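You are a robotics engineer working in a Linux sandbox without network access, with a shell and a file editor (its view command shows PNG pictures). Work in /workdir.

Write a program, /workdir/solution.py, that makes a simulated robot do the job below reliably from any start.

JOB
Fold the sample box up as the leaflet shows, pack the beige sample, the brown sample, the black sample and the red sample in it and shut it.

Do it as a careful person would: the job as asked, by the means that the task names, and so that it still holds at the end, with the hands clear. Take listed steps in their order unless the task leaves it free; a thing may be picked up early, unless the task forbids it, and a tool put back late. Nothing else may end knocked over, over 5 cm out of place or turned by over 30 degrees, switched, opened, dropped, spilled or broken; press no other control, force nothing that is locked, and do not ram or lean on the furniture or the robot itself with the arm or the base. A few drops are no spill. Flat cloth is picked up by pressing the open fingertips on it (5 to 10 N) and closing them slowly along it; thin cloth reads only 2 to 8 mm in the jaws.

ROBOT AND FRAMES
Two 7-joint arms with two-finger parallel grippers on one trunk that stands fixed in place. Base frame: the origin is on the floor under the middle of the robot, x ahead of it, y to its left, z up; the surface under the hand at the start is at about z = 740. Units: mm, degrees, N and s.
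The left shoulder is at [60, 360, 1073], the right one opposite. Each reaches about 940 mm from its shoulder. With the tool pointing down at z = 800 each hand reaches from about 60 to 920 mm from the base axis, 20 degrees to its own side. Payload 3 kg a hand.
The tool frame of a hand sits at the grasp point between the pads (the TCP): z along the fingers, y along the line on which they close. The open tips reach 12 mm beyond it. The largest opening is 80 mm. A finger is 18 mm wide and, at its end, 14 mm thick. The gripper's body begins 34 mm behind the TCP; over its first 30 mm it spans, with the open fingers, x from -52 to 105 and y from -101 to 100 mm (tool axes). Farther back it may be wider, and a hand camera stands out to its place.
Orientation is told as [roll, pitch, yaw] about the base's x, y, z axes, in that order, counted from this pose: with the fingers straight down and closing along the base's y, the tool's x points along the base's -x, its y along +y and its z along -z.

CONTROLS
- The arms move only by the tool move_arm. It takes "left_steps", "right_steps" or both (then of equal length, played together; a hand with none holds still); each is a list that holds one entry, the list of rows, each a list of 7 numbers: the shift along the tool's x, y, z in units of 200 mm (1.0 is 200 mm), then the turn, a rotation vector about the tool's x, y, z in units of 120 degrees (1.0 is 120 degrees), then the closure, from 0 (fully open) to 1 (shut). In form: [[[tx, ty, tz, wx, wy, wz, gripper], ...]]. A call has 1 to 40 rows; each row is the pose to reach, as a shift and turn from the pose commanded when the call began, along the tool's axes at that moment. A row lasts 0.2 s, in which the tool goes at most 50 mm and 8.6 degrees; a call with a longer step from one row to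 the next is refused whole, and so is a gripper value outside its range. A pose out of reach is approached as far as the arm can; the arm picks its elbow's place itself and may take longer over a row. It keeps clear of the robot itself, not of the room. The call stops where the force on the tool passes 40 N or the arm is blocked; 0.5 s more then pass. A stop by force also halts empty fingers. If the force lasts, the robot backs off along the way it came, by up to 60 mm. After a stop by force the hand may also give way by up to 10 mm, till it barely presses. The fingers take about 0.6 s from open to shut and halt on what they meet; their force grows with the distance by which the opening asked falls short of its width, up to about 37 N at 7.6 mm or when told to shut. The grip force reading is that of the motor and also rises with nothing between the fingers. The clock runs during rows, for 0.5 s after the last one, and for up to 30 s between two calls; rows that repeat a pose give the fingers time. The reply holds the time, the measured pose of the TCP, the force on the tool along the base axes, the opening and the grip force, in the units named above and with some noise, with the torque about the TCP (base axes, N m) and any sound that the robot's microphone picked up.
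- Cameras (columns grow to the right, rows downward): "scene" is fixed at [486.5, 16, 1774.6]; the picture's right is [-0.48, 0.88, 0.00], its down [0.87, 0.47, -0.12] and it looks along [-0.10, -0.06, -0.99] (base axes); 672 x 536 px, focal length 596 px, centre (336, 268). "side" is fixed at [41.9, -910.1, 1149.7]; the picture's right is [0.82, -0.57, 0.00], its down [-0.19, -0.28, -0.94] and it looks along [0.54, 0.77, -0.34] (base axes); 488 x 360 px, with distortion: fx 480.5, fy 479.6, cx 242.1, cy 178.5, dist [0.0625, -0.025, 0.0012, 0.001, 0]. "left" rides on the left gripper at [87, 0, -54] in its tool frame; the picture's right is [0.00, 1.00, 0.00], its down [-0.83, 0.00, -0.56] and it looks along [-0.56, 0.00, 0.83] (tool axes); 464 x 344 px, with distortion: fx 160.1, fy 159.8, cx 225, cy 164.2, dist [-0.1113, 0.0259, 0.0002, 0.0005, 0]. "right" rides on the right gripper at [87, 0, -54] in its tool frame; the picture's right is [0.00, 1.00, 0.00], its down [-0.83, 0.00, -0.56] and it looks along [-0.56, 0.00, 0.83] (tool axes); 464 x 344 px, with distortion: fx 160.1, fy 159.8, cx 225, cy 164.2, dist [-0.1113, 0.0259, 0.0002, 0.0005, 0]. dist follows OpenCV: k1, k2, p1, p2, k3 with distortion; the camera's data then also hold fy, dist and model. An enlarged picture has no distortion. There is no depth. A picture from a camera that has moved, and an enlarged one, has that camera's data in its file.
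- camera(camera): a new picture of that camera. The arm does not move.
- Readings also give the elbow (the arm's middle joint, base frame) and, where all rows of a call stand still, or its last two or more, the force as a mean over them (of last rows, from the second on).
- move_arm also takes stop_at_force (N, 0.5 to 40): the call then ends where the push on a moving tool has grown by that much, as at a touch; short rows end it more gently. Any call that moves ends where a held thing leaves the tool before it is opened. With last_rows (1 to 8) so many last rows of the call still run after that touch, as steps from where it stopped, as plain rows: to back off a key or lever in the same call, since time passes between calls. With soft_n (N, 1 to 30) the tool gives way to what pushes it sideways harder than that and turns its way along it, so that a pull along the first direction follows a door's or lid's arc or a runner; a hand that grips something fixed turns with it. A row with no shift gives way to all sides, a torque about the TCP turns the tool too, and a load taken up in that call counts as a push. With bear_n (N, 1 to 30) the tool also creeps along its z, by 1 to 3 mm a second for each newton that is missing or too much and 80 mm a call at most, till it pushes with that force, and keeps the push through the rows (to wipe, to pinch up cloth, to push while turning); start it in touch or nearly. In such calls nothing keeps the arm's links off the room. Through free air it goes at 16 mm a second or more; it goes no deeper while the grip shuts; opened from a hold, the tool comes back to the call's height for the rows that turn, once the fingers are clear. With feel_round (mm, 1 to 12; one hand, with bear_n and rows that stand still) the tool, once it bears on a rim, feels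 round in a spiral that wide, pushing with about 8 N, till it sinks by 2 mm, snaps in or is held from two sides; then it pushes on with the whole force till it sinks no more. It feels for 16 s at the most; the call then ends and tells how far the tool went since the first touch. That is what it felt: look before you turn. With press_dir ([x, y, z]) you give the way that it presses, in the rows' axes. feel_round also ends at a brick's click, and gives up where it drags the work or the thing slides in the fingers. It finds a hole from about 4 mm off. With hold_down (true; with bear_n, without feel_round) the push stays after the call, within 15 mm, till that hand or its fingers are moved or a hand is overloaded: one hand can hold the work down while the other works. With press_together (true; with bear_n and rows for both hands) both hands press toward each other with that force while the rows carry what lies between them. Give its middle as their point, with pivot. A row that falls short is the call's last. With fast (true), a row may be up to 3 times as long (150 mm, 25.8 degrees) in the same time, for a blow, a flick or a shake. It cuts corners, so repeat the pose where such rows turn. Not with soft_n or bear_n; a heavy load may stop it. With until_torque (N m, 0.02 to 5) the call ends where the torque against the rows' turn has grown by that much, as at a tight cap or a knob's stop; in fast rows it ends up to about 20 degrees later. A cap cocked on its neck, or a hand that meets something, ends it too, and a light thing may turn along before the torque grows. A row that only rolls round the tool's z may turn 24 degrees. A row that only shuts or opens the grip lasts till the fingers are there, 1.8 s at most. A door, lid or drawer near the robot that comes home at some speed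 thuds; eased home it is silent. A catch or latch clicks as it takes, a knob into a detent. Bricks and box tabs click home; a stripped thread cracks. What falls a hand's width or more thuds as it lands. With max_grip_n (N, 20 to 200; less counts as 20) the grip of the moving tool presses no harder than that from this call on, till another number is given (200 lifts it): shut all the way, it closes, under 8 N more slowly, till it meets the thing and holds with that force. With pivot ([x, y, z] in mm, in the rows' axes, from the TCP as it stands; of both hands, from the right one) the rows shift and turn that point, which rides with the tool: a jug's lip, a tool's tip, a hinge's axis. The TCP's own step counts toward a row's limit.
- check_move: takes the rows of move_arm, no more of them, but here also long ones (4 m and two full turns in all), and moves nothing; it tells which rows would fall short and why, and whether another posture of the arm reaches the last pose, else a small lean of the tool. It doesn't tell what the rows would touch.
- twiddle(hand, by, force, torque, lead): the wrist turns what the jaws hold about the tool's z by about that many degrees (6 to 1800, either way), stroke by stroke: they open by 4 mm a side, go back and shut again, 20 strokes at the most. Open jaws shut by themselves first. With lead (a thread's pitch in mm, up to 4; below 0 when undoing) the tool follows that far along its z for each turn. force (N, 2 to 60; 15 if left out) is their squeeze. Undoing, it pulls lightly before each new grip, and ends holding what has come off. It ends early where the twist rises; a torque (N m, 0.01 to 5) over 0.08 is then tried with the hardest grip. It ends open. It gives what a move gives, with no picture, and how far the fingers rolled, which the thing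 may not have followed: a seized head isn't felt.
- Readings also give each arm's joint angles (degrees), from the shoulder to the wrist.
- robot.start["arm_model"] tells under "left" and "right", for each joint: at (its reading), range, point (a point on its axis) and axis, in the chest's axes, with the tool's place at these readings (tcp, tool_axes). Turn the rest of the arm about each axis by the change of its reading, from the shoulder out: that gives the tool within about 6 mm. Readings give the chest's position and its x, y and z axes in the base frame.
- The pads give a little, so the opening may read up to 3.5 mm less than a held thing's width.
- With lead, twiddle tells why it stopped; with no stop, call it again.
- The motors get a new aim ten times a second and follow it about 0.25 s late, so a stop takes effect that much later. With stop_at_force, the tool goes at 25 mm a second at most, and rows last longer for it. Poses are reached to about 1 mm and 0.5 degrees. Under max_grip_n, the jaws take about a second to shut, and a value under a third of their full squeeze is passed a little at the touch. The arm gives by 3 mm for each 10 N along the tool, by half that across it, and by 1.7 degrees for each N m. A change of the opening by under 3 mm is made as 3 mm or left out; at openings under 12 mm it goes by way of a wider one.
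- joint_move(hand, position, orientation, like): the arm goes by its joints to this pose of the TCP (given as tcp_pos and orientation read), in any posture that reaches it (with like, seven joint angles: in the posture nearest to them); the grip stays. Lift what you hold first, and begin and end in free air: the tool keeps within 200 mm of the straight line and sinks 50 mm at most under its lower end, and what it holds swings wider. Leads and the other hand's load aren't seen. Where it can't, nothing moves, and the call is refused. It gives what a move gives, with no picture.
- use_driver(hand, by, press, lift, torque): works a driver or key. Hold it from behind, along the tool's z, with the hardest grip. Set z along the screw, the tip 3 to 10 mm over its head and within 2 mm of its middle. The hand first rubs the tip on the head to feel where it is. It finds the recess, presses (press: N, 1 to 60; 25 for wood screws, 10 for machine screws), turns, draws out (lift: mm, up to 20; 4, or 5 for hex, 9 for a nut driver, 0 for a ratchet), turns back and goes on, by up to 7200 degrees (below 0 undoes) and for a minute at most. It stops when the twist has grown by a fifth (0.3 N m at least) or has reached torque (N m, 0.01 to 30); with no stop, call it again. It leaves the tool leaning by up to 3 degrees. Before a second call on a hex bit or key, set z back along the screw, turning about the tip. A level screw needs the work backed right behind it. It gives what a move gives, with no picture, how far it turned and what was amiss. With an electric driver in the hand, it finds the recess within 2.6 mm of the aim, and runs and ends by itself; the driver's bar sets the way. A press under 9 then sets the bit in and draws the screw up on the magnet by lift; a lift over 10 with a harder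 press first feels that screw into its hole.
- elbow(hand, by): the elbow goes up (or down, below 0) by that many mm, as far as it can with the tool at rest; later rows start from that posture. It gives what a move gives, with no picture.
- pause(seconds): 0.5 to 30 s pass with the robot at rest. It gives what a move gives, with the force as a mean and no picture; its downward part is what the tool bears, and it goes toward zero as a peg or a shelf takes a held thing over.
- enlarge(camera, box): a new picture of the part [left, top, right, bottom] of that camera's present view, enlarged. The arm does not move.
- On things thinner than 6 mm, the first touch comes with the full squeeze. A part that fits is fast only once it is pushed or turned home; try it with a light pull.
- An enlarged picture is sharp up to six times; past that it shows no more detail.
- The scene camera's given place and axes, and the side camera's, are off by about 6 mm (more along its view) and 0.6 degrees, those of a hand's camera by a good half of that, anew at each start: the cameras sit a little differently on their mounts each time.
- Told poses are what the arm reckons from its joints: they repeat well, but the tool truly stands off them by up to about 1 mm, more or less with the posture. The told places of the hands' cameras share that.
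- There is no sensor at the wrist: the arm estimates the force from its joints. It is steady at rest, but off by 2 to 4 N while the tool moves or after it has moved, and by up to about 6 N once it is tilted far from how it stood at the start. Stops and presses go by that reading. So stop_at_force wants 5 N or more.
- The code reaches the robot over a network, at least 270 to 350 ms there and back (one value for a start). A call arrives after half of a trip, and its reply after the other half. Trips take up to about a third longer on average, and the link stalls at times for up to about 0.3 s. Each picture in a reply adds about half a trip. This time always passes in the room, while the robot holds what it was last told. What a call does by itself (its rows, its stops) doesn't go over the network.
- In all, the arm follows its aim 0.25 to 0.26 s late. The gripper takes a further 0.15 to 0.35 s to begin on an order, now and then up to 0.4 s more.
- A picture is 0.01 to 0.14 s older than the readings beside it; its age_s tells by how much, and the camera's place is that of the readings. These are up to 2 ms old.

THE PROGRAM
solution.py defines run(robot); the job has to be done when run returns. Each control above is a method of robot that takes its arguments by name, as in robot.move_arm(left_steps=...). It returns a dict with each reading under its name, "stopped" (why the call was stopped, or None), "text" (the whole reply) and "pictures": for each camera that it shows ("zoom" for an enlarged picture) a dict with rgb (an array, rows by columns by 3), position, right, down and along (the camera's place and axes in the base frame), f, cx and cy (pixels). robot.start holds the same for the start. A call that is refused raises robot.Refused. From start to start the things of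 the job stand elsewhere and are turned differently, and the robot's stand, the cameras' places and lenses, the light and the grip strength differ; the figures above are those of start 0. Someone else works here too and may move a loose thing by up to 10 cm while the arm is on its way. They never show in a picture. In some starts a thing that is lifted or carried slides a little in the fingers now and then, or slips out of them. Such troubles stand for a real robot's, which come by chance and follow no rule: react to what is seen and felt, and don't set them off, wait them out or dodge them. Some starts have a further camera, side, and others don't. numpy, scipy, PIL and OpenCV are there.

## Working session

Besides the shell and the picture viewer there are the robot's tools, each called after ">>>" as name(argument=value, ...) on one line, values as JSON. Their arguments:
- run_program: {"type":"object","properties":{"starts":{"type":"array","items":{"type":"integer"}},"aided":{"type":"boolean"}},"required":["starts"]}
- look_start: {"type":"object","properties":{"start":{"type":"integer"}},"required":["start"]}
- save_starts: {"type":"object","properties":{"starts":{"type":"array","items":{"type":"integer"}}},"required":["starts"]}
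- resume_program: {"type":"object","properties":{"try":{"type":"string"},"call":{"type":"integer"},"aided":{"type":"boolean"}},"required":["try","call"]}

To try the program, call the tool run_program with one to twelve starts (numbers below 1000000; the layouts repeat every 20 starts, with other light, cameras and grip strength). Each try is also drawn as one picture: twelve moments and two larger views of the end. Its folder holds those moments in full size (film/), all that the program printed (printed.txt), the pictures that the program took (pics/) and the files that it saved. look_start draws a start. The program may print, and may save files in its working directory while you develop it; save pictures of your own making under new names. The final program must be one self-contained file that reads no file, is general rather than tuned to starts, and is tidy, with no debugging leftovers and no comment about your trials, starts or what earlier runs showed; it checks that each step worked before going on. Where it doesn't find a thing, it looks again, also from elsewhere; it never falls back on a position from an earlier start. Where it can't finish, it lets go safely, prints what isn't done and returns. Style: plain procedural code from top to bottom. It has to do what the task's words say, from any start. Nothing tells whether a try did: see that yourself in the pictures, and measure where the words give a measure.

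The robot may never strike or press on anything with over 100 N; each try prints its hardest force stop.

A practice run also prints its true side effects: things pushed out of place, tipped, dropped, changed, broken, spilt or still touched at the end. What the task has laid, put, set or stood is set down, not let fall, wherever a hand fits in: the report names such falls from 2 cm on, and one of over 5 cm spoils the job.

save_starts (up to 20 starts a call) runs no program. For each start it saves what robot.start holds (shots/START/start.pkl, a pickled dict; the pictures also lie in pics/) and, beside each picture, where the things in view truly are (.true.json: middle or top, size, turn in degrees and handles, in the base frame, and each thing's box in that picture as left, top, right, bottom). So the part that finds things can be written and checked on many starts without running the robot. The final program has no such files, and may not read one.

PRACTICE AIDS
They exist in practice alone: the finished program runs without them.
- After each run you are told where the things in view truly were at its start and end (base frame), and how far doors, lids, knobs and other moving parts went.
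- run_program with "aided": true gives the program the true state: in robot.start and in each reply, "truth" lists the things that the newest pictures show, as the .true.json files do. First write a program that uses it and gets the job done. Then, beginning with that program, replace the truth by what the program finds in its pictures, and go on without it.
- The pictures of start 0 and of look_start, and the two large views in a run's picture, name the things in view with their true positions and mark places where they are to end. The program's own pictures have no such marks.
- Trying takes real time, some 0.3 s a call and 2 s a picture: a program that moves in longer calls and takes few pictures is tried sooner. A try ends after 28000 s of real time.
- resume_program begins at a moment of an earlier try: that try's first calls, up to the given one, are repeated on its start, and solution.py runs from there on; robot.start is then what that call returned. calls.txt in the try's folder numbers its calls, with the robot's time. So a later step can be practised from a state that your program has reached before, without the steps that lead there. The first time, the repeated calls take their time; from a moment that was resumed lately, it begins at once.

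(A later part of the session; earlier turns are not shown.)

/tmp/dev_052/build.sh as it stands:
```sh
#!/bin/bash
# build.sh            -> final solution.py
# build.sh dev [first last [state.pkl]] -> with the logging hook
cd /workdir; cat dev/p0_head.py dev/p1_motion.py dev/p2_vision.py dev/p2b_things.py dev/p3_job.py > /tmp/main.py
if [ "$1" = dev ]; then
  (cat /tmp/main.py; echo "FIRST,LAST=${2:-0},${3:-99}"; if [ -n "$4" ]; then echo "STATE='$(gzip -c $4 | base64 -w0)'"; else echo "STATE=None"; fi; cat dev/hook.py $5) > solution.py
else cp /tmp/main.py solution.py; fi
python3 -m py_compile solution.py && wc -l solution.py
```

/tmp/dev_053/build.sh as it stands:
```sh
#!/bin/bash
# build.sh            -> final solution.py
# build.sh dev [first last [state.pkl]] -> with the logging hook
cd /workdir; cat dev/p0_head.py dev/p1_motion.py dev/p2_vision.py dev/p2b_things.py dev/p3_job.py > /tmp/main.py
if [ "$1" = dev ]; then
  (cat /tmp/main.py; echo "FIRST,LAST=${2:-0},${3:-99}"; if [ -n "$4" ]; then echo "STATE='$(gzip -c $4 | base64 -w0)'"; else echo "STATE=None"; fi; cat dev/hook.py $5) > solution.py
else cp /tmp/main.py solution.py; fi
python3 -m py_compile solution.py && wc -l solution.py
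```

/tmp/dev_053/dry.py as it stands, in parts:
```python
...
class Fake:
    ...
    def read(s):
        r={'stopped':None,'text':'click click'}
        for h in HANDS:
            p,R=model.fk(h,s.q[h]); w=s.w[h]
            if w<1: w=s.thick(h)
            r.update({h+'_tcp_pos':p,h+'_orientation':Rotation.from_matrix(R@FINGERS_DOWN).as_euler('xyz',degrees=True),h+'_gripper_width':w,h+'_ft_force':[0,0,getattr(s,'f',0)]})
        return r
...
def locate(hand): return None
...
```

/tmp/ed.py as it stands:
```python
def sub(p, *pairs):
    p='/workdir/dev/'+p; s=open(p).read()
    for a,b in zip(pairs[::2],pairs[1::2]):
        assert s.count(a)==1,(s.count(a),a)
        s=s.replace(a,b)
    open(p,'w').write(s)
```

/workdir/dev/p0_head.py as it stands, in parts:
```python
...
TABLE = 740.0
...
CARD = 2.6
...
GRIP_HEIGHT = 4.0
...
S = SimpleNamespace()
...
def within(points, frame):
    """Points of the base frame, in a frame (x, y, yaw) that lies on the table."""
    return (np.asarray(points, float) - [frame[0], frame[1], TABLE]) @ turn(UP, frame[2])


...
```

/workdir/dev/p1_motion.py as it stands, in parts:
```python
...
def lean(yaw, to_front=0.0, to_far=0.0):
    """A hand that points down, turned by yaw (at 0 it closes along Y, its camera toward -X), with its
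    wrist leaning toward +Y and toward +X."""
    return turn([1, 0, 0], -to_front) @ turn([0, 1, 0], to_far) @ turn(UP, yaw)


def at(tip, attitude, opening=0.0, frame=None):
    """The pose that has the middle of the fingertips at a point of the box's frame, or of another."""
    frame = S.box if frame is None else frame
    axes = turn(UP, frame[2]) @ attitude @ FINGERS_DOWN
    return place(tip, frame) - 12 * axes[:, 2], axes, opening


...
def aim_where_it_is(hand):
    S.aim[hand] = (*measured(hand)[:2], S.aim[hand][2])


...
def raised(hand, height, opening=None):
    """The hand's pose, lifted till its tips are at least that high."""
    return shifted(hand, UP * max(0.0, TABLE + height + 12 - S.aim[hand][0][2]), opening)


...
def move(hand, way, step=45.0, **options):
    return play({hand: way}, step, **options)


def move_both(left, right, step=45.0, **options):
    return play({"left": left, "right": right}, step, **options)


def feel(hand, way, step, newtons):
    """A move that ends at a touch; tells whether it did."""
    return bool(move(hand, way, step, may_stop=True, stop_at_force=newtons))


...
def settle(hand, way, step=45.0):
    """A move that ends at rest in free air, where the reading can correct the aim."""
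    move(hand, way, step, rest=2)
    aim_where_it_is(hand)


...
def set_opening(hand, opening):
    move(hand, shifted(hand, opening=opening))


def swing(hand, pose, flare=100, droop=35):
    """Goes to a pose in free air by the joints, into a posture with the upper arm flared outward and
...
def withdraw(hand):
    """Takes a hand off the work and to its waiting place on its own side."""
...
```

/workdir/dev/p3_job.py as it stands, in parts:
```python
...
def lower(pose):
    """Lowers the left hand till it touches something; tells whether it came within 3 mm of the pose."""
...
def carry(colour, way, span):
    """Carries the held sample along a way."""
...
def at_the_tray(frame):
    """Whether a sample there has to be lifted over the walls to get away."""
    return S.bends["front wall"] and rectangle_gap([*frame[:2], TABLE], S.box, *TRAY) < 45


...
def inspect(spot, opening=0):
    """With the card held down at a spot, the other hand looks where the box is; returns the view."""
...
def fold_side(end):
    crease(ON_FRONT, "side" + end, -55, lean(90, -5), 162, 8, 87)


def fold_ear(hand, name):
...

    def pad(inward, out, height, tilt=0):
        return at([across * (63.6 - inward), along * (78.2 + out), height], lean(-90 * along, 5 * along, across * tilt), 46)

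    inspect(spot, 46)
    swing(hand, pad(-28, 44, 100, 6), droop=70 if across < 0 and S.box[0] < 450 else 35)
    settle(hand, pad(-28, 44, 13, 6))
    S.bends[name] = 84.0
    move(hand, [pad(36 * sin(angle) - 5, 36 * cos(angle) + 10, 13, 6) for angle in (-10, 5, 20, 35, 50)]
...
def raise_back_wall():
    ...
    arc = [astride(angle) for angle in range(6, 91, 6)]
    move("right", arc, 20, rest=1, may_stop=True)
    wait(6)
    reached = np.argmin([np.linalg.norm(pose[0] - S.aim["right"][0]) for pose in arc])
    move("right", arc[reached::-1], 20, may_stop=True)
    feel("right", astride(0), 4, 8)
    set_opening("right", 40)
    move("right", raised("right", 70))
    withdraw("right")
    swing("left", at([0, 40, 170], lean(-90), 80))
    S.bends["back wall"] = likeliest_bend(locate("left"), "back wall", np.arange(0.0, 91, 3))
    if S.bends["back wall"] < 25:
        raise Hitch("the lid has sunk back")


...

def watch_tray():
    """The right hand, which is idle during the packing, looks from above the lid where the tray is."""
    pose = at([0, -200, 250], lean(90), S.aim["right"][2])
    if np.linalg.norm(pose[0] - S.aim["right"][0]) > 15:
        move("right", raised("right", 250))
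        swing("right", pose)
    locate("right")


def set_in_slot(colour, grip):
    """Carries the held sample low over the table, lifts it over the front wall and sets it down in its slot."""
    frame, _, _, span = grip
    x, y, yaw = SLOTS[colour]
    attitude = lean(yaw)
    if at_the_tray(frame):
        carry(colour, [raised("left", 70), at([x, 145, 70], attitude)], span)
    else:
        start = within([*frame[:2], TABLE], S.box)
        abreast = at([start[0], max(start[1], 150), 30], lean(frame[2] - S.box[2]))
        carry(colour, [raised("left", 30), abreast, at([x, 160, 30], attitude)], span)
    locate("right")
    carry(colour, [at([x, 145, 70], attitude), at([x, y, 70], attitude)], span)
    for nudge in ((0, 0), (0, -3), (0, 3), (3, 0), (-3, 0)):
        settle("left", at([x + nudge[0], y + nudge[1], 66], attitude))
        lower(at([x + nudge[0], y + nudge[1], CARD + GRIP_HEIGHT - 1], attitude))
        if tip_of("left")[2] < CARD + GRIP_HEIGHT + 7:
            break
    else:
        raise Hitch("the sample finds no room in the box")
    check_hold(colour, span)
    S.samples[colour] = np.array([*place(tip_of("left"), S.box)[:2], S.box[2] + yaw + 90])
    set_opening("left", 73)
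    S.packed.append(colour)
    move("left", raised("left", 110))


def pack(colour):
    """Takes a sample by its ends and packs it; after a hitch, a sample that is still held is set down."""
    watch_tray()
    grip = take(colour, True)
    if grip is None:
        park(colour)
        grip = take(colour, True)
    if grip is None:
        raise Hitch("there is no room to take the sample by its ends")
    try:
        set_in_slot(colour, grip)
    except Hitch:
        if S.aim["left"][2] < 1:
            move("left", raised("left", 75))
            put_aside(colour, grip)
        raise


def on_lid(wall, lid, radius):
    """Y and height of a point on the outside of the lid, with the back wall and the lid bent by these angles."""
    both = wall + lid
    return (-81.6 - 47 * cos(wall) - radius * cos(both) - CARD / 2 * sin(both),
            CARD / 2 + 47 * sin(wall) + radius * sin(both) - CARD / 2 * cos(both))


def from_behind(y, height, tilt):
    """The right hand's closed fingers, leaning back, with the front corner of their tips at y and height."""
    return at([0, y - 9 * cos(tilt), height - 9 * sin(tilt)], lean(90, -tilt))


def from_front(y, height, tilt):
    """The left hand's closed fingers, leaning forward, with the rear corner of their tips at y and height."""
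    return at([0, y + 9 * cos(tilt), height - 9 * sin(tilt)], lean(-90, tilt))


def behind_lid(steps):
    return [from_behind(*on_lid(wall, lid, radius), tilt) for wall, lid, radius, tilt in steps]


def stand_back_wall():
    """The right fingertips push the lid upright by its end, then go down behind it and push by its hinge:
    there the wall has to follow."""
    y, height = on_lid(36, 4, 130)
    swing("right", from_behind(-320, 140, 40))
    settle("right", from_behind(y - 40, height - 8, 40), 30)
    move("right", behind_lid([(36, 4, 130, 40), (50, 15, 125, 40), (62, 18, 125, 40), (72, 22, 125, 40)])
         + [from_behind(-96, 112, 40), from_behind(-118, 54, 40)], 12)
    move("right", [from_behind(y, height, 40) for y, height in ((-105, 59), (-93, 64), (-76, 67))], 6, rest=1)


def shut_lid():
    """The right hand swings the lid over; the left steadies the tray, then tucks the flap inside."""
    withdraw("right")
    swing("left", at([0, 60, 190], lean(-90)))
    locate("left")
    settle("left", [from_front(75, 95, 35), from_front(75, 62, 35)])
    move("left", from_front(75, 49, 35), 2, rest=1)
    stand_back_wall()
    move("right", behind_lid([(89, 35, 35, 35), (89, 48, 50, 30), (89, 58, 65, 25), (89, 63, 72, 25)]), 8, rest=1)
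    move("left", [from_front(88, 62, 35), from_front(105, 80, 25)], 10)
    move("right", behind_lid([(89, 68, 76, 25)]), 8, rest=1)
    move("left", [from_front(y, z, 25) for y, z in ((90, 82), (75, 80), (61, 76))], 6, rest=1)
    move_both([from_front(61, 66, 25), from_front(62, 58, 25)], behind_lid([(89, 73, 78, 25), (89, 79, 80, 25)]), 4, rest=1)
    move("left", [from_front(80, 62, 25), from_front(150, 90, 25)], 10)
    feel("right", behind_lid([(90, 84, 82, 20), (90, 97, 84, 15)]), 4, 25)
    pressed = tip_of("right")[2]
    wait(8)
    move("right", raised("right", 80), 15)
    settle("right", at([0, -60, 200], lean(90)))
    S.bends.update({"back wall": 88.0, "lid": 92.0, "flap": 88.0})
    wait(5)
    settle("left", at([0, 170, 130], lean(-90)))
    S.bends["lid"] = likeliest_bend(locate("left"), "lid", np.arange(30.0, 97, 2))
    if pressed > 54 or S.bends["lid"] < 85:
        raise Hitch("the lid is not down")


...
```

```bash
cd /workdir && for r in 056_start9 056_start1; do echo $r; sed -n '/stage 7/,$p' runs/$r/log.txt | head -24 | cut -c1-190; done
```

```text
056_start9
==== stage 7 call 415
[416] withdraw:272 862.3 R[32.7 -392.9 249.7] F[-2 1 1] w40.0 | box[2.7 4. -2.3] 
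[417] shut_lid:1280 joint 864.1 L[-0.1 60.3 190. ] F[0 1 1] w73.4 q[-43 43 87 131 -52 60 -16] | box[2.8 3.8 -2.4] 
[418] shut_lid:1280 866.0 L[-0.1 60.2 189.9] F[0 1 1] w0.0 | box[2.8 3.8 -2.4] 
[419] LOC l [450.1 -22.2 -4.3] err [-0.7 -1.1 -0.2] hits 136 0.96
[420] shut_lid:1282 869.0 L[0.2 82.6 56.7] F[1 2 1] w0.0 | 
[421] shut_lid:1283 871.5 L[0.3 82.2 49.9] F[-2 3 18] w0.0 | 
[422] stand_back_wall:1270 joint 874.1 R[0.4 -326.9 134.6] F[1 1 1] w40.0 q[-116 77 80 155 -56 51 -66] | 
[423] stand_back_wall:1270 875.5 R[0.2 -326.8 134.8] F[1 1 1] w0.0 | 
[424] stand_back_wall:1271 877.5 R[-0. -266.6 97.6] F[-2 0 2] w0.0 | 
[425] stand_back_wall:1272 884.1 R[-0.1 -124.9 48.7] F[1 1 1] w0.0 | ebF=88 ebN=88 bw=69 lid=4 box[0.9 2.2 0.3] 
[426] stand_back_wall:1274 887.0 R[0.2 -83.8 62.1] F[0 -3 2] w0.0 | ebF=90 ebN=90 bw=91 lid=9 box[0.9 2.2 0.3] 
[427] shut_lid:1285 890.3 R[0. -27.6 81. ] F[0 1 0] w0.0 | lid=60 box[1.9 1.2 0.3] 
[428] shut_lid:1286 892.3 L[-0.4 112.8 75.7] F[0 0 1] w0.0 | box[1.9 2.2 0.3] 
[429] shut_lid:1287 893.6 R[0.3 -21.4 76.6] F[-3 1 2] w0.0 | lid=63 box[1.9 6.2 0.3] 
[430] shut_lid:1288 896.4 L[-0. 68.9 71.4] F[0 2 0] w0.0 | lid=62 flap=116 box[2.9 7.2 0.3] 
[431] shut_lid:1289 898.7 L[0.5 72. 53.5] F[-2 7 -2] w0.0 R[1.2 -14.7 67.3] F[-1 -6 11] w0.0 | lid=74 flap=128 box[2.9 9.2 0.3] 
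[432] shut_lid:1290 901.6 L[-0.2 158.1 86.3] F[0 1 1] w0.0 | lid=77 flap=97 box[3. 9.6 -0. ] 
[433] shut_lid:1291 903.5 R[1.4 -9.4 64.2] F[-2 0 6] w0.0 | box[3.5 13. 0.3] | 5 (right hand): touch
[434] shut_lid:1293 pause 912.3 lF[0 1 1] rF[1 2 3] | box[3. 12.9 0.1] 
[435] shut_lid:1294 913.5 R[0.6 -9.6 79.5] F[0 0 3] w0.0 | bw=89 lid=66 flap=76 box[2.9 13.2 0.3] 
[436] shut_lid:1295 915.4 R[-0.7 -59.1 199.4] F[0 2 1] w0.0 | lid=46 box[2.9 14.2 0.3] 
[437] shut_lid:1297 pause 921.3 lF[0 0 1] rF[0 2 1] | box[2.9 14.2 0.3] 
[438] shut_lid:1298 923.3 L[-0.6 169.5 130. ] F[1 1 0] w0.0 | bw=51 box[2.9 14.2 0.3] 
056_start1
==== stage 7 call 416
[417] withdraw:272 870.5 R[83.1 -387.8 250.1] F[0 -1 2] w40.1 | box[2.8 5.7 1. ] 
[418] shut_lid:1280 joint 872.5 L[-0. 59.9 189.7] F[1 0 0] w73.3 q[-46 43 92 137 -53 58 -11] | box[2.8 5.7 0.9] 
[419] shut_lid:1280 874.7 L[0.1 59.9 189.6] F[2 0 0] w0.0 | box[2.8 5.7 0.9] 
[420] LOC l [405.4 -24.5 -1.2] err [2. -1.1 -0.2] hits 115 0.80
[421] shut_lid:1282 877.9 L[-0.4 83. 56.5] F[1 0 2] w0.0 | box[-2. 1.1 0.2] 
[422] shut_lid:1283 880.4 L[0.3 82.3 49.8] F[2 4 20] w0.0 | box[-2. 1.1 0.2] 
[423] stand_back_wall:1270 joint 883.1 R[0.6 -326.4 134.5] F[0 -1 1] w40.1 q[-120 71 81 159 -50 50 -74] | box[-2. 1.1 0.2] 
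[424] stand_back_wall:1270 884.5 R[0.3 -326.3 134.6] F[0 -1 1] w0.0 | box[-2. 1.1 0.2] 
[425] stand_back_wall:1271 886.5 R[-0.4 -267.1 97.8] F[1 -1 1] w0.0 | box[-2. 1.1 0.2] 
[426] stand_back_wall:1272 893.3 R[0.3 -125. 47.8] F[0 -1 1] w0.0 | ebF=88 bw=70 lid=4 box[-2.4 1.5 0.2] 
[427] stand_back_wall:1274 896.2 R[1.4 -84.2 61.1] F[0 -6 1] w0.0 | ebF=90 ebN=90 bw=91 lid=10 box[-2.4 1.5 0.2] 
[428] shut_lid:1285 899.5 R[1.3 -27.9 79.6] F[0 -1 3] w0.0 | lid=60 box[-2.4 1.5 0.2] 
[429] shut_lid:1286 901.3 L[1.1 112.7 77. ] F[-1 -1 0] w0.0 | box[-2.4 1.5 0.2] 
[430] shut_lid:1287 902.6 R[1.4 -21.6 75.6] F[0 -1 3] w0.0 | lid=64 box[-2.4 5.5 0.2] 
[431] shut_lid:1288 905.4 L[0.9 68.7 72.3] F[-2 3 0] w0.0 | flap=120 box[-2.4 5.5 0.2] 
[432] shut_lid:1289 907.7 L[0.8 71.8 53.2] F[-1 7 -2] w0.0 R[1.9 -15.2 65.5] F[-2 -9 14] w0.0 | lid=75 flap=127 box[-1.4 7.5 0.2] 
[433] shut_lid:1290 910.5 L[0.3 157.4 86.9] F[1 -1 -1] w0.0 | lid=79 flap=96 box[-1.3 9.2 -0.1] 
[434] shut_lid:1291 913.1 R[2. -8.1 49.2] F[0 -1 6] w0.0 | lid=92 flap=88 box[-1.4 10.4 -0.1] | 8 (right hand): touch
[435] shut_lid:1293 pause 922.0 lF[1 1 0] rF[1 0 3] | box[-1.7 10.4 -0.1] 
[436] shut_lid:1294 923.5 R[1.4 -8.6 79.9] F[0 0 1] w0.0 | bw=87 box[-1.4 10.5 0.2] 
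[437] shut_lid:1295 925.4 R[-0.7 -59.9 199.6] F[-1 2 0] w0.0 | box[-1.5 10.5 -0.1] 
[438] shut_lid:1297 pause 931.2 lF[1 2 -1] rF[-1 2 0] | box[-1.5 10.5 -0.1] 
[439] shut_lid:1298 933.4 L[0.7 169.1 130.5] F[-1 1 -2] w0.0 | box[-1.4 10.5 0.2] 
```

```bash
cd /workdir
python3 - <<'E'
exec(open('/tmp/ed.py').read())
sub('p3_job.py',
'lean(90, -5), 162, 8, 87)','lean(90, -5), 160, 8, 87)',
'''    def pad(inward, out, height, tilt=0):
        return at([across * (63.6 - inward), along * (78.2 + out), height], lean(-90 * along, 5 * along, across * tilt), 46)

    inspect(spot, 46)
    swing(hand, pad(-28, 44, 100, 6), droop=70 if across < 0 and S.box[0] < 450 else 35)
    settle(hand, pad(-28, 44, 13, 6))
''','''    def pad(inward, out, height, tilt=0, opening=46):
        attitude = lean(-90 * along, 5 * along, across * tilt)
        return at([across * (63.6 - inward), along * (78.2 + out), height], attitude, opening)

    inspect(spot, 80)
    swing(hand, pad(-28, 44, 100, 6, 80), droop=70 if across < 0 and S.box[0] < 450 else 35)
    settle(hand, pad(-28, 44, 13, 6, 80))
    set_opening(hand, 46)
''',
'''    if S.bends["back wall"] < 25:''','''    if S.bends["back wall"] < 18:''',
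'''def watch_tray():
    """The right hand, which is idle during the packing, looks from above the lid where the tray is."""
    pose = at([0, -200, 250], lean(90), S.aim["right"][2])
    if np.linalg.norm(pose[0] - S.aim["right"][0]) > 15:
        move("right", raised("right", 250))
        swing("right", pose)
    locate("right")


''','',
'''    attitude = lean(yaw)
    if at_the_tray(frame):
        carry(colour, [raised("left", 70), at([x, 145, 70], attitude)], span)
    else:
        start = within([*frame[:2], TABLE], S.box)
        abreast = at([start[0], max(start[1], 150), 30], lean(frame[2] - S.box[2]))
        carry(colour, [raised("left", 30), abreast, at([x, 160, 30], attitude)], span)
    locate("right")
    carry(colour, [at([x, 145, 70], attitude), at([x, y, 70], attitude)], span)
    for nudge in ((0, 0), (0, -3), (0, 3), (3, 0), (-3, 0)):
        settle("left", at([x + nudge[0], y + nudge[1], 66], attitude))
        lower(at([x + nudge[0], y + nudge[1], CARD + GRIP_HEIGHT - 1], attitude))
''','''    if at_the_tray(frame):
        way = [raised("left", 70)]
    else:
        start = within([*frame[:2], TABLE], S.box)
        way = [raised("left", 30), at([start[0], max(start[1], 150), 30], lean(frame[2] - S.box[2])),
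               at([0, 160, 30], lean(0)), at([0, 145, 70], lean(0))]
    carry(colour, way + [at([0, 8, 70], lean(0))], span)
    locate("left")
    for nudge in ((0, 0), (0, -3), (0, 3), (3, 0), (-3, 0)):
        carry(colour, [at([x + nudge[0], y + nudge[1], 66], lean(yaw))], span)
        aim_where_it_is("left")
        lower(at([x + nudge[0], y + nudge[1], CARD + GRIP_HEIGHT - 1], lean(yaw)))
''',
'''    watch_tray()
    grip = take''','''    grip = take''',
'''    y, height = on_lid(36, 4, 130)
    swing("right", from_behind(-320, 140, 40))
    settle("right", from_behind(y - 40, height - 8, 40), 30)
    move("right", behind_lid([(36, 4, 130, 40),''','''    swing("right", from_behind(-320, 140, 40))
    settle("right", [from_behind(-300, 62, 40), from_behind(-280, 62, 40)], 30)
    move("right", behind_lid([(36, 4, 130, 40),''',
'''    withdraw("right")
    swing("left", at([0, 60, 190], lean(-90)))''','''    swing("left", at([0, 60, 190], lean(-90)))''',
'''((90, 82), (75, 80), (61, 76))], 6, rest=1)
    move_both([from_front(61, 66, 25), from_front(62, 58, 25)], behind_lid([(89, 73, 78, 25), (89, 79, 80, 25)]), 4, rest=1)
    move("left", [from_front(80, 62, 25), from_front(150, 90, 25)], 10)
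    feel("right", behind_lid([(90, 84, 82, 20), (90, 97, 84, 15)]), 4, 25)
''','''((90, 82), (75, 80), (66, 76))], 6, rest=1)
    move_both([from_front(y, z, 25) for y, z in ((67, 66), (68, 58), (71, 58))],
              behind_lid([(89, 73, 78, 25), (89, 79, 80, 25), (89, 84, 81, 25)]), 4, rest=1)
    move("left", [from_front(88, 62, 25), from_front(150, 90, 25)], 10)
    feel("right", behind_lid([(90, 87, 82, 20), (90, 97, 84, 15)]), 4, 25)
''')
E
grep -n 'carry(' dev/p3_job.py; dev/build.sh dev; cat dev/dry.py | head -70; for s in 1 2 9 15; do sed -n '/stage 3/,/stage 4/p' runs/056_start$s/log.txt | grep -o "s[FN]=[0-9]*" | tr '\n' ' '; echo; done
```

```text
157:def carry(colour, way, span):
183:    carry(colour, [raised("left", height), at([0, 0, height], lean(0, 0, tilt), 0, spot)], span)
523:    carry(colour, way + [at([0, 8, 70], lean(0))], span)
526:        carry(colour, [at([x + nudge[0], y + nudge[1], 66], lean(yaw))], span)
1467 solution.py
# kinematic dry run of the job with a fake robot
import sys; sys.path.insert(0,'/workdir/dev')
import kin,model,traceback
src=''.join(open(f'/workdir/dev/{n}.py').read() for n in ('p0_head','p1_motion','p2_vision','p2b_things','p3_job'))
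exec(compile(src,'main','exec'))
np.set_printoptions(precision=0,suppress=True,linewidth=200)
class Refused(Exception): pass
class Fake:
    Refused=Refused
    def __init__(s):
        s.q={'left':np.array([20.6,-1.5,5.7,133.4,.2,48,26.3]),'right':np.array([5,5.8,1.1,116.7,-.1,57.4,6.2])}; s.w={h:80. for h in HANDS}; s.worst={}; s.start=s.read(); s.t=0; s.held=None
    def read(s):
        r={'stopped':None,'text':'click click'}
        for h in HANDS:
            p,R=model.fk(h,s.q[h]); w=s.w[h]
            if w<1: w=s.thick(h)
            r.update({h+'_tcp_pos':p,h+'_orientation':Rotation.from_matrix(R@FINGERS_DOWN).as_euler('xyz',degrees=True),h+'_gripper_width':w,h+'_ft_force':[0,0,getattr(s,'f',0)]})
        return r
    def thick(s,h):
        n=[f.name for f in traceback.extract_stack()]
        return 9 if 'lock_front_wall' in n and S.aim[h][0][2]<790 else 9 if 'raise_back_wall' in n else 65 if 'pack' in n else 0
    def note(s,err=0,hs=HANDS):
        st=[f for f in traceback.extract_stack() if f.filename=='main' and f.name not in('move','play','move_both','feel','settle','set_opening','swing','wait','<lambda>','lower','carry','press_down','touch_table')][-1]
        c=model.clearance(s.q['left'],s.q['right'],s.w['left'],s.w['right']); k=(st.name,st.lineno); W=s.worst.setdefault(k,{})
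        def keep(n,v,x):
            if n not in W or v<W[n][0]: W[n]=(v,x)
        keep('gap',c[0],c[1]); keep('err',-err,'')
        for h in hs:
            keep('lim',kin.margin(s.q[h][None])[0],(h[0],s.q[h].round())); keep('q6',abs(s.q[h][5]),h[0])
            Sp=model.spheres(h,s.q[h]); Sp=Sp[Sp[:,4]>2]; keep('trunk',(np.hypot(Sp[:,0],np.maximum(np.abs(Sp[:,1])-100,0))-Sp[:,3]-130).min(),h[0])
    def move_arm(s,**kw):
        hs=[h for h in HANDS if h+'_steps' in kw]; base={h:S.aim[h] for h in hs}; s.f=0
        for i in range(len(kw[hs[0]+'_steps'][0])):
            err=0
            for h in hs:
                row=np.array(kw[h+'_steps'][0][i]); p=base[h][0]+base[h][1]@row[:3]*200; R=base[h][1]@turn(row[3:6],120)
                q,e=kin.ik(h,p,R,s.q[h][None],it=8); s.q[h]=q[0]; s.w[h]=80*(1-row[6]); err=max(err,e[0])
            if i%2==0 or i==len(kw[hs[0]+'_steps'][0])-1: s.note(err,hs)
            s.t+=.2
        s.t+=.9; return s.read()
    def joint_move(s,hand,position,orientation,like):
        R=Rotation.from_euler('xyz',orientation,degrees=True).as_matrix()@FINGERS_DOWN
        Q,e=kin.postures(hand,np.array(position),R,np.arange(-60,91,3.)); Q2,e2=kin.ik(hand,np.array(position),R,np.array([like]),it=60); Q=np.vstack([Q,Q2]); e=np.r_[e,e2]
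        d=np.linalg.norm(Q-like,axis=1)+1000*np.maximum(e-1,0); i=d.argmin(); s.q[hand]=Q[i]; s.note(e[i],[hand]); s.t+=2.5; return s.read()
    def pause(s,seconds): s.f=10; s.t+=seconds; return s.read()
def locate(hand): return None
def look(hand): return None
_n=[0]
def still_out(v,name,*a):
    if a: _n[0]+=1; return _n[0]%2==1
    return False
def likeliest_bend(v,n,a): return 41 if n=='back wall' else 92
def see_samples(*a): return set(COLOURS)
def look_for_samples(*a): pass
def report(F,tag):
    for k,W in F.worst.items():
        o=[f'{n}={W[n][0]:.0f} {W[n][1]}' for n,lim in (('gap',6),('err',-2),('lim',3),('q6',8)) if W[n][0]<lim]
        if o: print(tag,k,*o)
def job(x,first=1,last=7,y=None,yaw=0):
    y=np.interp(x,(360,410),(0,WORK_Y)) if y is None else y
    F=Fake(); begin(F); S.box=np.array([x,y,yaw],float); S.work=S.box.copy(); S.to_leaflet=S.to_edge=np.full(MAP.shape[:2],500.)
    S.samples={c:np.array(p,float) for c,p in zip(COLOURS,((480,280,10),(600,290,50),(700,300,100),(550,390,140)))}
    for n,step in STEPS[first:last+1]:
        try: step()
        except (GiveUp,Hitch) as e: print('gave up',e)
    report(F,x); return F
if __name__=='__main__':
    for x in map(int,sys.argv[1:]): print(job(x).t)
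sN=92 sN=90 sF=89 sN=88 
sN=88 sF=92 sF=88 sF=83 sF=87 sF=90 
sN=90 sF=91 sF=87 sF=90 
sN=91 sF=90 sF=88 sF=86 sN=88 sF=90 
```

>>> run_program(starts=[0,3,5,8,10,11,12,14,16,17], aided=true)

```text
start 0: the program ran to its end; ended at 768 s after 379 calls; force stops 4, the hardest at 48 N; side effects: none; picture: runs/057_start0/film.png
truly, at the start (base frame, mm): sample box middle [405.0, -167.0, 741.0], turned -169.0 degrees; sample middle [653.0, 170.0, 749.0], turned -1.0 degrees; sample box inside top [406.0, -168.0, 743.0], turned -169.0 degrees; sample middle [431.0, 160.0, 749.0], turned -92.0 degrees; sample middle [575.0, 78.0, 749.0], turned 35.0 degrees; sample middle [629.0, -69.0, 749.0], turned -152.0 degrees; leaflet middle [727.0, -374.0, 873.0], turned -98.0 degrees; sample box left front ear middle [492.0, -40.0, 741.0], turned to -0.0 degrees (shut 90.0, open 0.0); sample box left lid wing middle [544.0, -352.0, 741.0], turned to 0.0 degrees (shut 90.0, open 0.0); sample box left back ear middle [533.0, -248.0, 741.0], turned to 0.0 degrees (shut 90.0, open 0.0); sample box inner wall middle [374.0, -11.0, 741.0], turned to 0.0 degrees (shut 90.0, open 0.0); sample box wall top middle [380.0, -37.0, 741.0], turned to -0.0 degrees (shut 90.0, open 0.0); sample box front wall middle [385.0, -63.0, 741.0], turned to -0.0 degrees (shut 90.0, open 0.0); sample box left side middle [513.0, -145.0, 741.0], turned to 0.0 degrees (shut 90.0, open 0.0); sample box lid middle [445.0, -368.0, 741.0], turned to 0.0 degrees (shut 90.0, open 0.0); sample box back wall middle [426.0, -270.0, 741.0], turned to -0.0 degrees (shut 90.0, open 0.0)
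truly, at the end (base frame, mm): sample box middle [428.0, 1.0, 741.0], turned -180.0 degrees; sample middle [371.0, 11.0, 752.0], turned 90.0 degrees; sample box inside top [428.0, 0.0, 743.0], turned -180.0 degrees; sample middle [430.0, 22.0, 752.0], turned -96.0 degrees; sample middle [479.0, 10.0, 752.0], turned 89.0 degrees; sample middle [426.0, -38.0, 752.0], turned 165.0 degrees; sample box lid flap middle [429.0, -275.0, 797.0], turned to 75.7 degrees (shut 90.0, open 0.0); sample box wall top middle [428.0, 80.0, 789.0], turned to 86.8 degrees (shut 90.0, open 0.0); sample box left front ear middle [485.0, 80.0, 765.0], turned to 89.6 degrees (shut 90.0, open 0.0); sample box front wall middle [428.0, 83.0, 765.0], turned to 89.4 degrees (shut 90.0, open 0.0); sample box inner wall middle [428.0, 76.0, 766.0], turned to 92.3 degrees (shut 90.0, open 0.0); sample box left lid wing middle [510.0, -197.0, 792.0], turned to 90.2 degrees (shut 90.0, open 0.0); leaflet middle [729.0, -374.0, 873.0], turned -98.0 degrees; sample box right front ear middle [370.0, 80.0, 765.0], turned to 89.6 degrees (shut 90.0, open 0.0); sample box lid middle [428.0, -195.0, 773.0], turned to -31.0 degrees (shut 90.0, open 0.0); sample box right lid wing middle [346.0, -197.0, 792.0], turned to 89.5 degrees (shut 90.0, open 0.0)
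truly, parts that move: sample box left front ear turns from 90 (shut) to 0 (open) degrees: -0 at the start, -38.6 to 150.7 on the way, 89.6 at the end; sample box left lid wing turns from 90 (shut) to 0 (open) degrees: 0 at the start, 0 to 153.1 on the way, 90.2 at the end; sample box left back ear turns from 90 (shut) to 0 (open) degrees: 0 at the start, -38.5 to 155.6 on the way, 84.2 at the end; sample box inner wall turns from 90 (shut) to 0 (open) degrees: 0 at the start, 0 to 110 on the way, 92.3 at the end; sample box wall top turns from 90 (shut) to 0 (open) degrees: -0 at the start, -0.4 to 98.2 on the way, 86.8 at the end; sample box front wall turns from 90 (shut) to 0 (open) degrees: -0 at the start, -0 to 90.9 on the way, 89.4 at the end; sample box left side turns from 90 (shut) to 0 (open) degrees: 0 at the start, 0 to 149.2 on the way, 89.1 at the end; sample box lid turns from 90 (shut) to 0 (open) degrees: 0 at the start, -49.5 to 0.2 on the way, -31 at the end
shut the lid: stopped in row 13 (right hand): the force on the tool passed its limit at 46 N (the readings are from after the stop); the commanded pose is now the measured one
shut the lid: stopped in row 14 (right hand): the force on the tool passed its limit at 48 N (the readings are from after the stop); the commanded pose is now the measured one
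shut the lid: stopped in row 13 (right hand): the force on the tool passed its limit at 45 N (the readings are from after the stop); the commanded pose is now the measured one
Stopped: could not shut the lid.  Not done: shutting the lid.

start 3: the program ran to its end; ended at 870 s after 408 calls; force stops 0; side effects: none; picture: runs/057_start3/film.png
truly, at the start (base frame, mm): sample box middle [562.0, -94.0, 741.0], turned -155.0 degrees; sample middle [462.0, 308.0, 749.0], turned 89.0 degrees; sample box inside top [563.0, -96.0, 743.0], turned -155.0 degrees; sample middle [385.0, 152.0, 749.0], turned 142.0 degrees; sample middle [603.0, 279.0, 749.0], turned -78.0 degrees; sample middle [502.0, 170.0, 749.0], turned -165.0 degrees; leaflet middle [858.0, -122.0, 873.0], turned -77.0 degrees; sample box left back ear middle [706.0, -142.0, 741.0], turned to 0.0 degrees (shut 90.0, open 0.0); sample box back wall middle [607.0, -190.0, 741.0], turned to -0.0 degrees (shut 90.0, open 0.0); sample box left side middle [662.0, -47.0, 741.0], turned to 0.0 degrees (shut 90.0, open 0.0); sample box left lid wing middle [742.0, -240.0, 741.0], turned to 0.0 degrees (shut 90.0, open 0.0); sample box lid middle [650.0, -280.0, 741.0], turned to 0.0 degrees (shut 90.0, open 0.0); sample box right back ear middle [508.0, -236.0, 741.0], turned to 0.0 degrees (shut 90.0, open 0.0); sample box left front ear middle [616.0, 50.0, 741.0], turned to -0.0 degrees (shut 90.0, open 0.0); sample box right side middle [463.0, -142.0, 741.0], turned to 0.0 degrees (shut 90.0, open 0.0); sample box front wall middle [517.0, 1.0, 741.0], turned to -0.0 degrees (shut 90.0, open 0.0)
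truly, at the end (base frame, mm): sample box middle [499.0, -10.0, 741.0], turned 178.0 degrees; sample middle [446.0, 1.0, 752.0], turned 88.0 degrees; sample box inside top [499.0, -12.0, 743.0], turned 178.0 degrees; sample middle [499.0, 2.0, 752.0], turned -93.0 degrees; sample middle [552.0, -4.0, 752.0], turned -93.0 degrees; sample middle [498.0, -61.0, 752.0], turned 178.0 degrees; sample box wall top middle [502.0, 69.0, 789.0], turned to 83.9 degrees (shut 90.0, open 0.0); sample box front wall middle [502.0, 72.0, 765.0], turned to 89.4 degrees (shut 90.0, open 0.0); sample box inner wall middle [502.0, 65.0, 766.0], turned to 95.2 degrees (shut 90.0, open 0.0); sample box right front ear middle [445.0, 71.0, 765.0], turned to 89.6 degrees (shut 90.0, open 0.0); sample box lid flap middle [502.0, 60.0, 767.0], turned to 86.2 degrees (shut 90.0, open 0.0); sample box left front ear middle [560.0, 66.0, 765.0], turned to 89.6 degrees (shut 90.0, open 0.0); sample box lid middle [499.0, -17.0, 787.0], turned to 93.5 degrees (shut 90.0, open 0.0); sample box right lid wing middle [418.0, -11.0, 769.0], turned to 91.2 degrees (shut 90.0, open 0.0); sample box right side middle [413.0, -7.0, 765.0], turned to 89.5 degrees (shut 90.0, open 0.0); sample box left lid wing middle [581.0, -17.0, 769.0], turned to 89.4 degrees (shut 90.0, open 0.0)
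truly, parts that move: sample box left back ear turns from 90 (shut) to 0 (open) degrees: 0 at the start, -28 to 153.2 on the way, 89.4 at the end; sample box back wall turns from 90 (shut) to 0 (open) degrees: -0 at the start, -0.1 to 90.5 on the way, 87.3 at the end; sample box left side turns from 90 (shut) to 0 (open) degrees: 0 at the start, 0 to 146.7 on the way, 89.5 at the end; sample box left lid wing turns from 90 (shut) to 0 (open) degrees: 0 at the start, 0 to 152 on the way, 89.4 at the end; sample box lid turns from 90 (shut) to 0 (open) degrees: 0 at the start, -0.8 to 93.9 on the way, 93.5 at the end; sample box right back ear turns from 90 (shut) to 0 (open) degrees: 0 at the start, -37.7 to 155.1 on the way, 89.4 at the end; sample box left front ear turns from 90 (shut) to 0 (open) degrees: -0 at the start, -28 to 153.6 on the way, 89.6 at the end; sample box right side turns from 90 (shut) to 0 (open) degrees: 0 at the start, 0 to 149 on the way, 89.5 at the end
lock the front wall: the front wall is 18 mm thick between the fingers
lock the front wall: the front wall is 13 mm thick between the fingers
The box is folded, packed and shut.

start 5: the program ran to its end; ended at 841 s after 399 calls; force stops 5, the hardest at 43 N; side effects: none; picture: runs/057_start5/film.png
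truly, at the start (base frame, mm): sample box middle [388.0, -197.0, 741.0], turned 174.0 degrees; sample middle [542.0, 206.0, 749.0], turned 38.0 degrees; sample box inside top [388.0, -199.0, 743.0], turned 174.0 degrees; sample middle [336.0, 262.0, 749.0], turned 175.0 degrees; sample middle [448.0, 137.0, 749.0], turned 74.0 degrees; sample middle [356.0, 118.0, 749.0], turned -160.0 degrees; leaflet middle [706.0, -84.0, 873.0], turned -83.0 degrees; sample box left side middle [498.0, -209.0, 741.0], turned to 0.0 degrees (shut 90.0, open 0.0); sample box left back ear middle [486.0, -313.0, 741.0], turned to 0.0 degrees (shut 90.0, open 0.0); sample box left front ear middle [509.0, -102.0, 741.0], turned to -0.0 degrees (shut 90.0, open 0.0); sample box left lid wing middle [465.0, -415.0, 741.0], turned to 0.0 degrees (shut 90.0, open 0.0); sample box back wall middle [377.0, -302.0, 741.0], turned to -0.0 degrees (shut 90.0, open 0.0); sample box front wall middle [400.0, -93.0, 741.0], turned to -0.0 degrees (shut 90.0, open 0.0); sample box wall top middle [403.0, -66.0, 741.0], turned to -0.0 degrees (shut 90.0, open 0.0); sample box inner wall middle [405.0, -40.0, 741.0], turned to 0.0 degrees (shut 90.0, open 0.0); sample box lid middle [366.0, -401.0, 741.0], turned to 0.0 degrees (shut 90.0, open 0.0)
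truly, at the end (base frame, mm): sample box middle [368.0, 7.0, 741.0], turned 179.0 degrees; sample middle [314.0, 17.0, 752.0], turned 88.0 degrees; sample box inside top [368.0, 5.0, 743.0], turned 179.0 degrees; sample middle [368.0, 15.0, 752.0], turned -92.0 degrees; sample middle [420.0, 14.0, 752.0], turned 90.0 degrees; sample middle [368.0, -44.0, 752.0], turned 178.0 degrees; sample box wall top middle [370.0, 85.0, 789.0], turned to 80.0 degrees (shut 90.0, open 0.0); sample box left front ear middle [427.0, 84.0, 765.0], turned to 89.6 degrees (shut 90.0, open 0.0); sample box front wall middle [370.0, 89.0, 765.0], turned to 89.5 degrees (shut 90.0, open 0.0); sample box inner wall middle [370.0, 82.0, 767.0], turned to 99.0 degrees (shut 90.0, open 0.0); sample box lid flap middle [370.0, 77.0, 769.0], turned to 86.7 degrees (shut 90.0, open 0.0); sample box right front ear middle [313.0, 87.0, 765.0], turned to 89.6 degrees (shut 90.0, open 0.0); sample box left side middle [455.0, 5.0, 765.0], turned to 89.7 degrees (shut 90.0, open 0.0); sample box left lid wing middle [450.0, 1.0, 770.0], turned to 91.6 degrees (shut 90.0, open 0.0); sample box lid middle [368.0, 0.0, 788.0], turned to 92.9 degrees (shut 90.0, open 0.0); sample box right lid wing middle [287.0, 5.0, 770.0], turned to 92.0 degrees (shut 90.0, open 0.0)
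truly, parts that move: sample box left side turns from 90 (shut) to 0 (open) degrees: 0 at the start, 0 to 152.9 on the way, 89.7 at the end; sample box left back ear turns from 90 (shut) to 0 (open) degrees: 0 at the start, -52.6 to 156.6 on the way, 89.4 at the end; sample box left front ear turns from 90 (shut) to 0 (open) degrees: -0 at the start, -52.7 to 155.6 on the way, 89.6 at the end; sample box left lid wing turns from 90 (shut) to 0 (open) degrees: 0 at the start, 0 to 155.6 on the way, 91.6 at the end; sample box back wall turns from 90 (shut) to 0 (open) degrees: -0 at the start, -0.2 to 90.6 on the way, 87.3 at the end; sample box front wall turns from 90 (shut) to 0 (open) degrees: -0 at the start, -0 to 90.6 on the way, 89.5 at the end; sample box wall top turns from 90 (shut) to 0 (open) degrees: -0 at the start, -0.5 to 97.6 on the way, 80 at the end; sample box inner wall turns from 90 (shut) to 0 (open) degrees: 0 at the start, 0 to 110.3 on the way, 99 at the end
The box is folded, packed and shut.

start 8: the program ran to its end; ended at 931 s after 430 calls; force stops 8, the hardest at 40 N; side effects: none; picture: runs/057_start8/film.png
truly, at the start (base frame, mm): sample box middle [550.0, -262.0, 741.0], turned -162.0 degrees; sample middle [358.0, 60.0, 749.0], turned -27.0 degrees; sample box inside top [551.0, -264.0, 743.0], turned -162.0 degrees; sample middle [400.0, 184.0, 749.0], turned 35.0 degrees; sample middle [514.0, 247.0, 749.0], turned 149.0 degrees; sample middle [602.0, 67.0, 749.0], turned 66.0 degrees; sample box front wall middle [518.0, -162.0, 741.0], turned to -0.0 degrees (shut 90.0, open 0.0); sample box wall top middle [510.0, -136.0, 741.0], turned to -0.0 degrees (shut 90.0, open 0.0); sample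 box inner wall middle [502.0, -111.0, 741.0], turned to 0.0 degrees (shut 90.0, open 0.0); sample box right front ear middle [413.0, -193.0, 741.0], turned to -0.0 degrees (shut 90.0, open 0.0); sample box left front ear middle [623.0, -127.0, 741.0], turned to -0.0 degrees (shut 90.0, open 0.0); sample box right side middle [445.0, -296.0, 741.0], turned to 0.0 degrees (shut 90.0, open 0.0); sample box left side middle [655.0, -229.0, 741.0], turned to 0.0 degrees (shut 90.0, open 0.0); sample box back wall middle [582.0, -363.0, 741.0], turned to -0.0 degrees (shut 90.0, open 0.0); leaflet middle [805.0, -201.0, 873.0], turned -85.0 degrees; sample box right back ear middle [478.0, -395.0, 741.0], turned to 0.0 degrees (shut 90.0, open 0.0)
truly, at the end (base frame, mm): sample box middle [455.0, -8.0, 741.0], turned 175.0 degrees; sample middle [403.0, 8.0, 752.0], turned 85.0 degrees; sample box inside top [454.0, -10.0, 743.0], turned 175.0 degrees; sample middle [456.0, 4.0, 752.0], turned 85.0 degrees; sample middle [508.0, -1.0, 752.0], turned -96.0 degrees; sample middle [451.0, -52.0, 752.0], turned -4.0 degrees; sample box lid flap middle [440.0, -164.0, 931.0], turned to 66.6 degrees (shut 90.0, open 0.0); sample box wall top middle [462.0, 70.0, 789.0], turned to 85.2 degrees (shut 90.0, open 0.0); sample box front wall middle [462.0, 74.0, 765.0], turned to 89.4 degrees (shut 90.0, open 0.0); sample box inner wall middle [461.0, 66.0, 766.0], turned to 93.9 degrees (shut 90.0, open 0.0); sample box right front ear middle [404.0, 75.0, 765.0], turned to 89.6 degrees (shut 90.0, open 0.0); sample box lid middle [441.0, -150.0, 846.0], turned to 24.0 degrees (shut 90.0, open 0.0); sample box left front ear middle [519.0, 65.0, 766.0], turned to 89.6 degrees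 (shut 90.0, open 0.0); sample box left lid wing middle [524.0, -142.0, 855.0], turned to 91.1 degrees (shut 90.0, open 0.0); sample box right lid wing middle [361.0, -127.0, 855.0], turned to 90.0 degrees (shut 90.0, open 0.0); sample box right side middle [368.0, 0.0, 765.0], turned to 89.6 degrees (shut 90.0, open 0.0)
truly, parts that move: sample box front wall turns from 90 (shut) to 0 (open) degrees: -0 at the start, -0 to 90.9 on the way, 89.4 at the end; sample box wall top turns from 90 (shut) to 0 (open) degrees: -0 at the start, -0.5 to 98.1 on the way, 85.2 at the end; sample box inner wall turns from 90 (shut) to 0 (open) degrees: 0 at the start, 0 to 109.1 on the way, 93.9 at the end; sample box right front ear turns from 90 (shut) to 0 (open) degrees: -0 at the start, -54.5 to 156.7 on the way, 89.6 at the end; sample box left front ear turns from 90 (shut) to 0 (open) degrees: -0 at the start, -32.4 to 154.8 on the way, 89.6 at the end; sample box right side turns from 90 (shut) to 0 (open) degrees: 0 at the start, 0 to 153.4 on the way, 89.6 at the end; sample box left side turns from 90 (shut) to 0 (open) degrees: 0 at the start, 0 to 147.8 on the way, 89 at the end; sample box back wall turns from 90 (shut) to 0 (open) degrees: -0 at the start, -0.2 to 90.7 on the way, 44.7 at the end
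fold a side up: stopped in row 4 (right hand): the force on the tool passed its limit at 40 N (the readings are from after the stop); the commanded pose is now the measured one
shut the lid: stopped in row 12 (left hand): the force on the tool passed its limit at 40 N (the readings are from after the stop); the commanded pose is now the measured one
shut the lid: stopped in row 10 (left hand): the force on the tool passed its limit at 40 N (the readings are from after the stop); the commanded pose is now the measured one
shut the lid: stopped in row 11 (left hand): the force on the tool passed its limit at 40 N (the readings are from after the stop); the commanded pose is now the measured one
Stopped: could not shut the lid.  Not done: shutting the lid.

start 10: the program ran to its end; ended at 769 s after 368 calls; force stops 3, the hardest at 40 N; side effects: none; picture: runs/057_start10/film.png
truly, at the start (base frame, mm): sample box middle [433.0, -218.0, 741.0], turned 162.0 degrees; sample middle [584.0, 112.0, 749.0], turned -11.0 degrees; sample box inside top [432.0, -220.0, 743.0], turned 162.0 degrees; sample middle [447.0, 320.0, 749.0], turned -104.0 degrees; sample middle [462.0, 149.0, 749.0], turned -7.0 degrees; sample middle [339.0, 40.0, 749.0], turned -68.0 degrees; sample box left side middle [538.0, -252.0, 741.0], turned to 0.0 degrees (shut 90.0, open 0.0); sample box front wall middle [465.0, -118.0, 741.0], turned to -0.0 degrees (shut 90.0, open 0.0); sample box left front ear middle [570.0, -149.0, 741.0], turned to -0.0 degrees (shut 90.0, open 0.0); sample box wall top middle [473.0, -92.0, 741.0], turned to -0.0 degrees (shut 90.0, open 0.0); sample box back wall middle [400.0, -318.0, 741.0], turned to -0.0 degrees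 (shut 90.0, open 0.0); sample box left back ear middle [505.0, -351.0, 741.0], turned to 0.0 degrees (shut 90.0, open 0.0); sample box inner wall middle [481.0, -67.0, 741.0], turned to 0.0 degrees (shut 90.0, open 0.0); sample box right side middle [328.0, -184.0, 741.0], turned to 0.0 degrees (shut 90.0, open 0.0); sample box right front ear middle [361.0, -82.0, 741.0], turned to -0.0 degrees (shut 90.0, open 0.0); sample box right back ear middle [296.0, -284.0, 741.0], turned to 0.0 degrees (shut 90.0, open 0.0)
truly, at the end (base frame, mm): sample box middle [466.0, -15.0, 741.0], turned 177.0 degrees; sample middle [413.0, -2.0, 752.0], turned 87.0 degrees; sample box inside top [466.0, -17.0, 743.0], turned 177.0 degrees; sample middle [465.0, -5.0, 752.0], turned -92.0 degrees; sample middle [519.0, -8.0, 752.0], turned 87.0 degrees; sample middle [464.0, -65.0, 752.0], turned 177.0 degrees; sample box wall top middle [470.0, 63.0, 789.0], turned to 87.9 degrees (shut 90.0, open 0.0); sample box front wall middle [470.0, 67.0, 765.0], turned to 89.4 degrees (shut 90.0, open 0.0); sample box lid flap middle [470.0, 55.0, 772.0], turned to 87.8 degrees (shut 90.0, open 0.0); sample box inner wall middle [470.0, 59.0, 766.0], turned to 91.2 degrees (shut 90.0, open 0.0); sample box right front ear middle [413.0, 66.0, 765.0], turned to 89.6 degrees (shut 90.0, open 0.0); sample box left front ear middle [528.0, 60.0, 765.0], turned to 89.6 degrees (shut 90.0, open 0.0); sample box lid middle [466.0, -22.0, 790.0], turned to 91.6 degrees (shut 90.0, open 0.0); sample box right lid wing middle [385.0, -15.0, 772.0], turned to 90.5 degrees (shut 90.0, open 0.0); sample box right side middle [380.0, -11.0, 765.0], turned to 89.5 degrees (shut 90.0, open 0.0); sample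 box left lid wing middle [548.0, -23.0, 772.0], turned to 91.1 degrees (shut 90.0, open 0.0)
truly, parts that move: sample box left side turns from 90 (shut) to 0 (open) degrees: 0 at the start, 0 to 149.9 on the way, 89.4 at the end; sample box front wall turns from 90 (shut) to 0 (open) degrees: -0 at the start, -0 to 90.8 on the way, 89.4 at the end; sample box left front ear turns from 90 (shut) to 0 (open) degrees: -0 at the start, -41.3 to 155.1 on the way, 89.6 at the end; sample box wall top turns from 90 (shut) to 0 (open) degrees: -0 at the start, -0.6 to 98.3 on the way, 87.9 at the end; sample box back wall turns from 90 (shut) to 0 (open) degrees: -0 at the start, -0.1 to 90.6 on the way, 87.2 at the end; sample box left back ear turns from 90 (shut) to 0 (open) degrees: 0 at the start, -41.3 to 155.9 on the way, 89.4 at the end; sample box inner wall turns from 90 (shut) to 0 (open) degrees: 0 at the start, 0 to 109.7 on the way, 91.2 at the end; sample box right side turns from 90 (shut) to 0 (open) degrees: 0 at the start, 0 to 149.9 on the way, 89.5 at the end
The box is folded, packed and shut.

start 11: the program ran to its end; ended at 835 s after 395 calls; force stops 0; side effects: none; picture: runs/057_start11/film.png
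truly, at the start (base frame, mm): sample box middle [454.0, -85.0, 741.0], turned -178.0 degrees; sample middle [551.0, 307.0, 749.0], turned 173.0 degrees; sample box inside top [454.0, -87.0, 743.0], turned -178.0 degrees; sample middle [514.0, 168.0, 749.0], turned -95.0 degrees; sample middle [594.0, 212.0, 749.0], turned -107.0 degrees; sample middle [687.0, 142.0, 749.0], turned -83.0 degrees; sample box left back ear middle [567.0, -186.0, 741.0], turned to 0.0 degrees (shut 90.0, open 0.0); sample box left side middle [564.0, -82.0, 741.0], turned to 0.0 degrees (shut 90.0, open 0.0); sample box back wall middle [457.0, -190.0, 741.0], turned to -0.0 degrees (shut 90.0, open 0.0); sample box left lid wing middle [560.0, -290.0, 741.0], turned to 0.0 degrees (shut 90.0, open 0.0); leaflet middle [809.0, -133.0, 873.0], turned -83.0 degrees; sample box lid middle [460.0, -290.0, 741.0], turned to 0.0 degrees (shut 90.0, open 0.0); sample box left front ear middle [560.0, 26.0, 741.0], turned to -0.0 degrees (shut 90.0, open 0.0); sample box front wall middle [450.0, 20.0, 741.0], turned to -0.0 degrees (shut 90.0, open 0.0); sample box right back ear middle [347.0, -193.0, 741.0], turned to 0.0 degrees (shut 90.0, open 0.0); sample box right side middle [343.0, -88.0, 741.0], turned to 0.0 degrees (shut 90.0, open 0.0)
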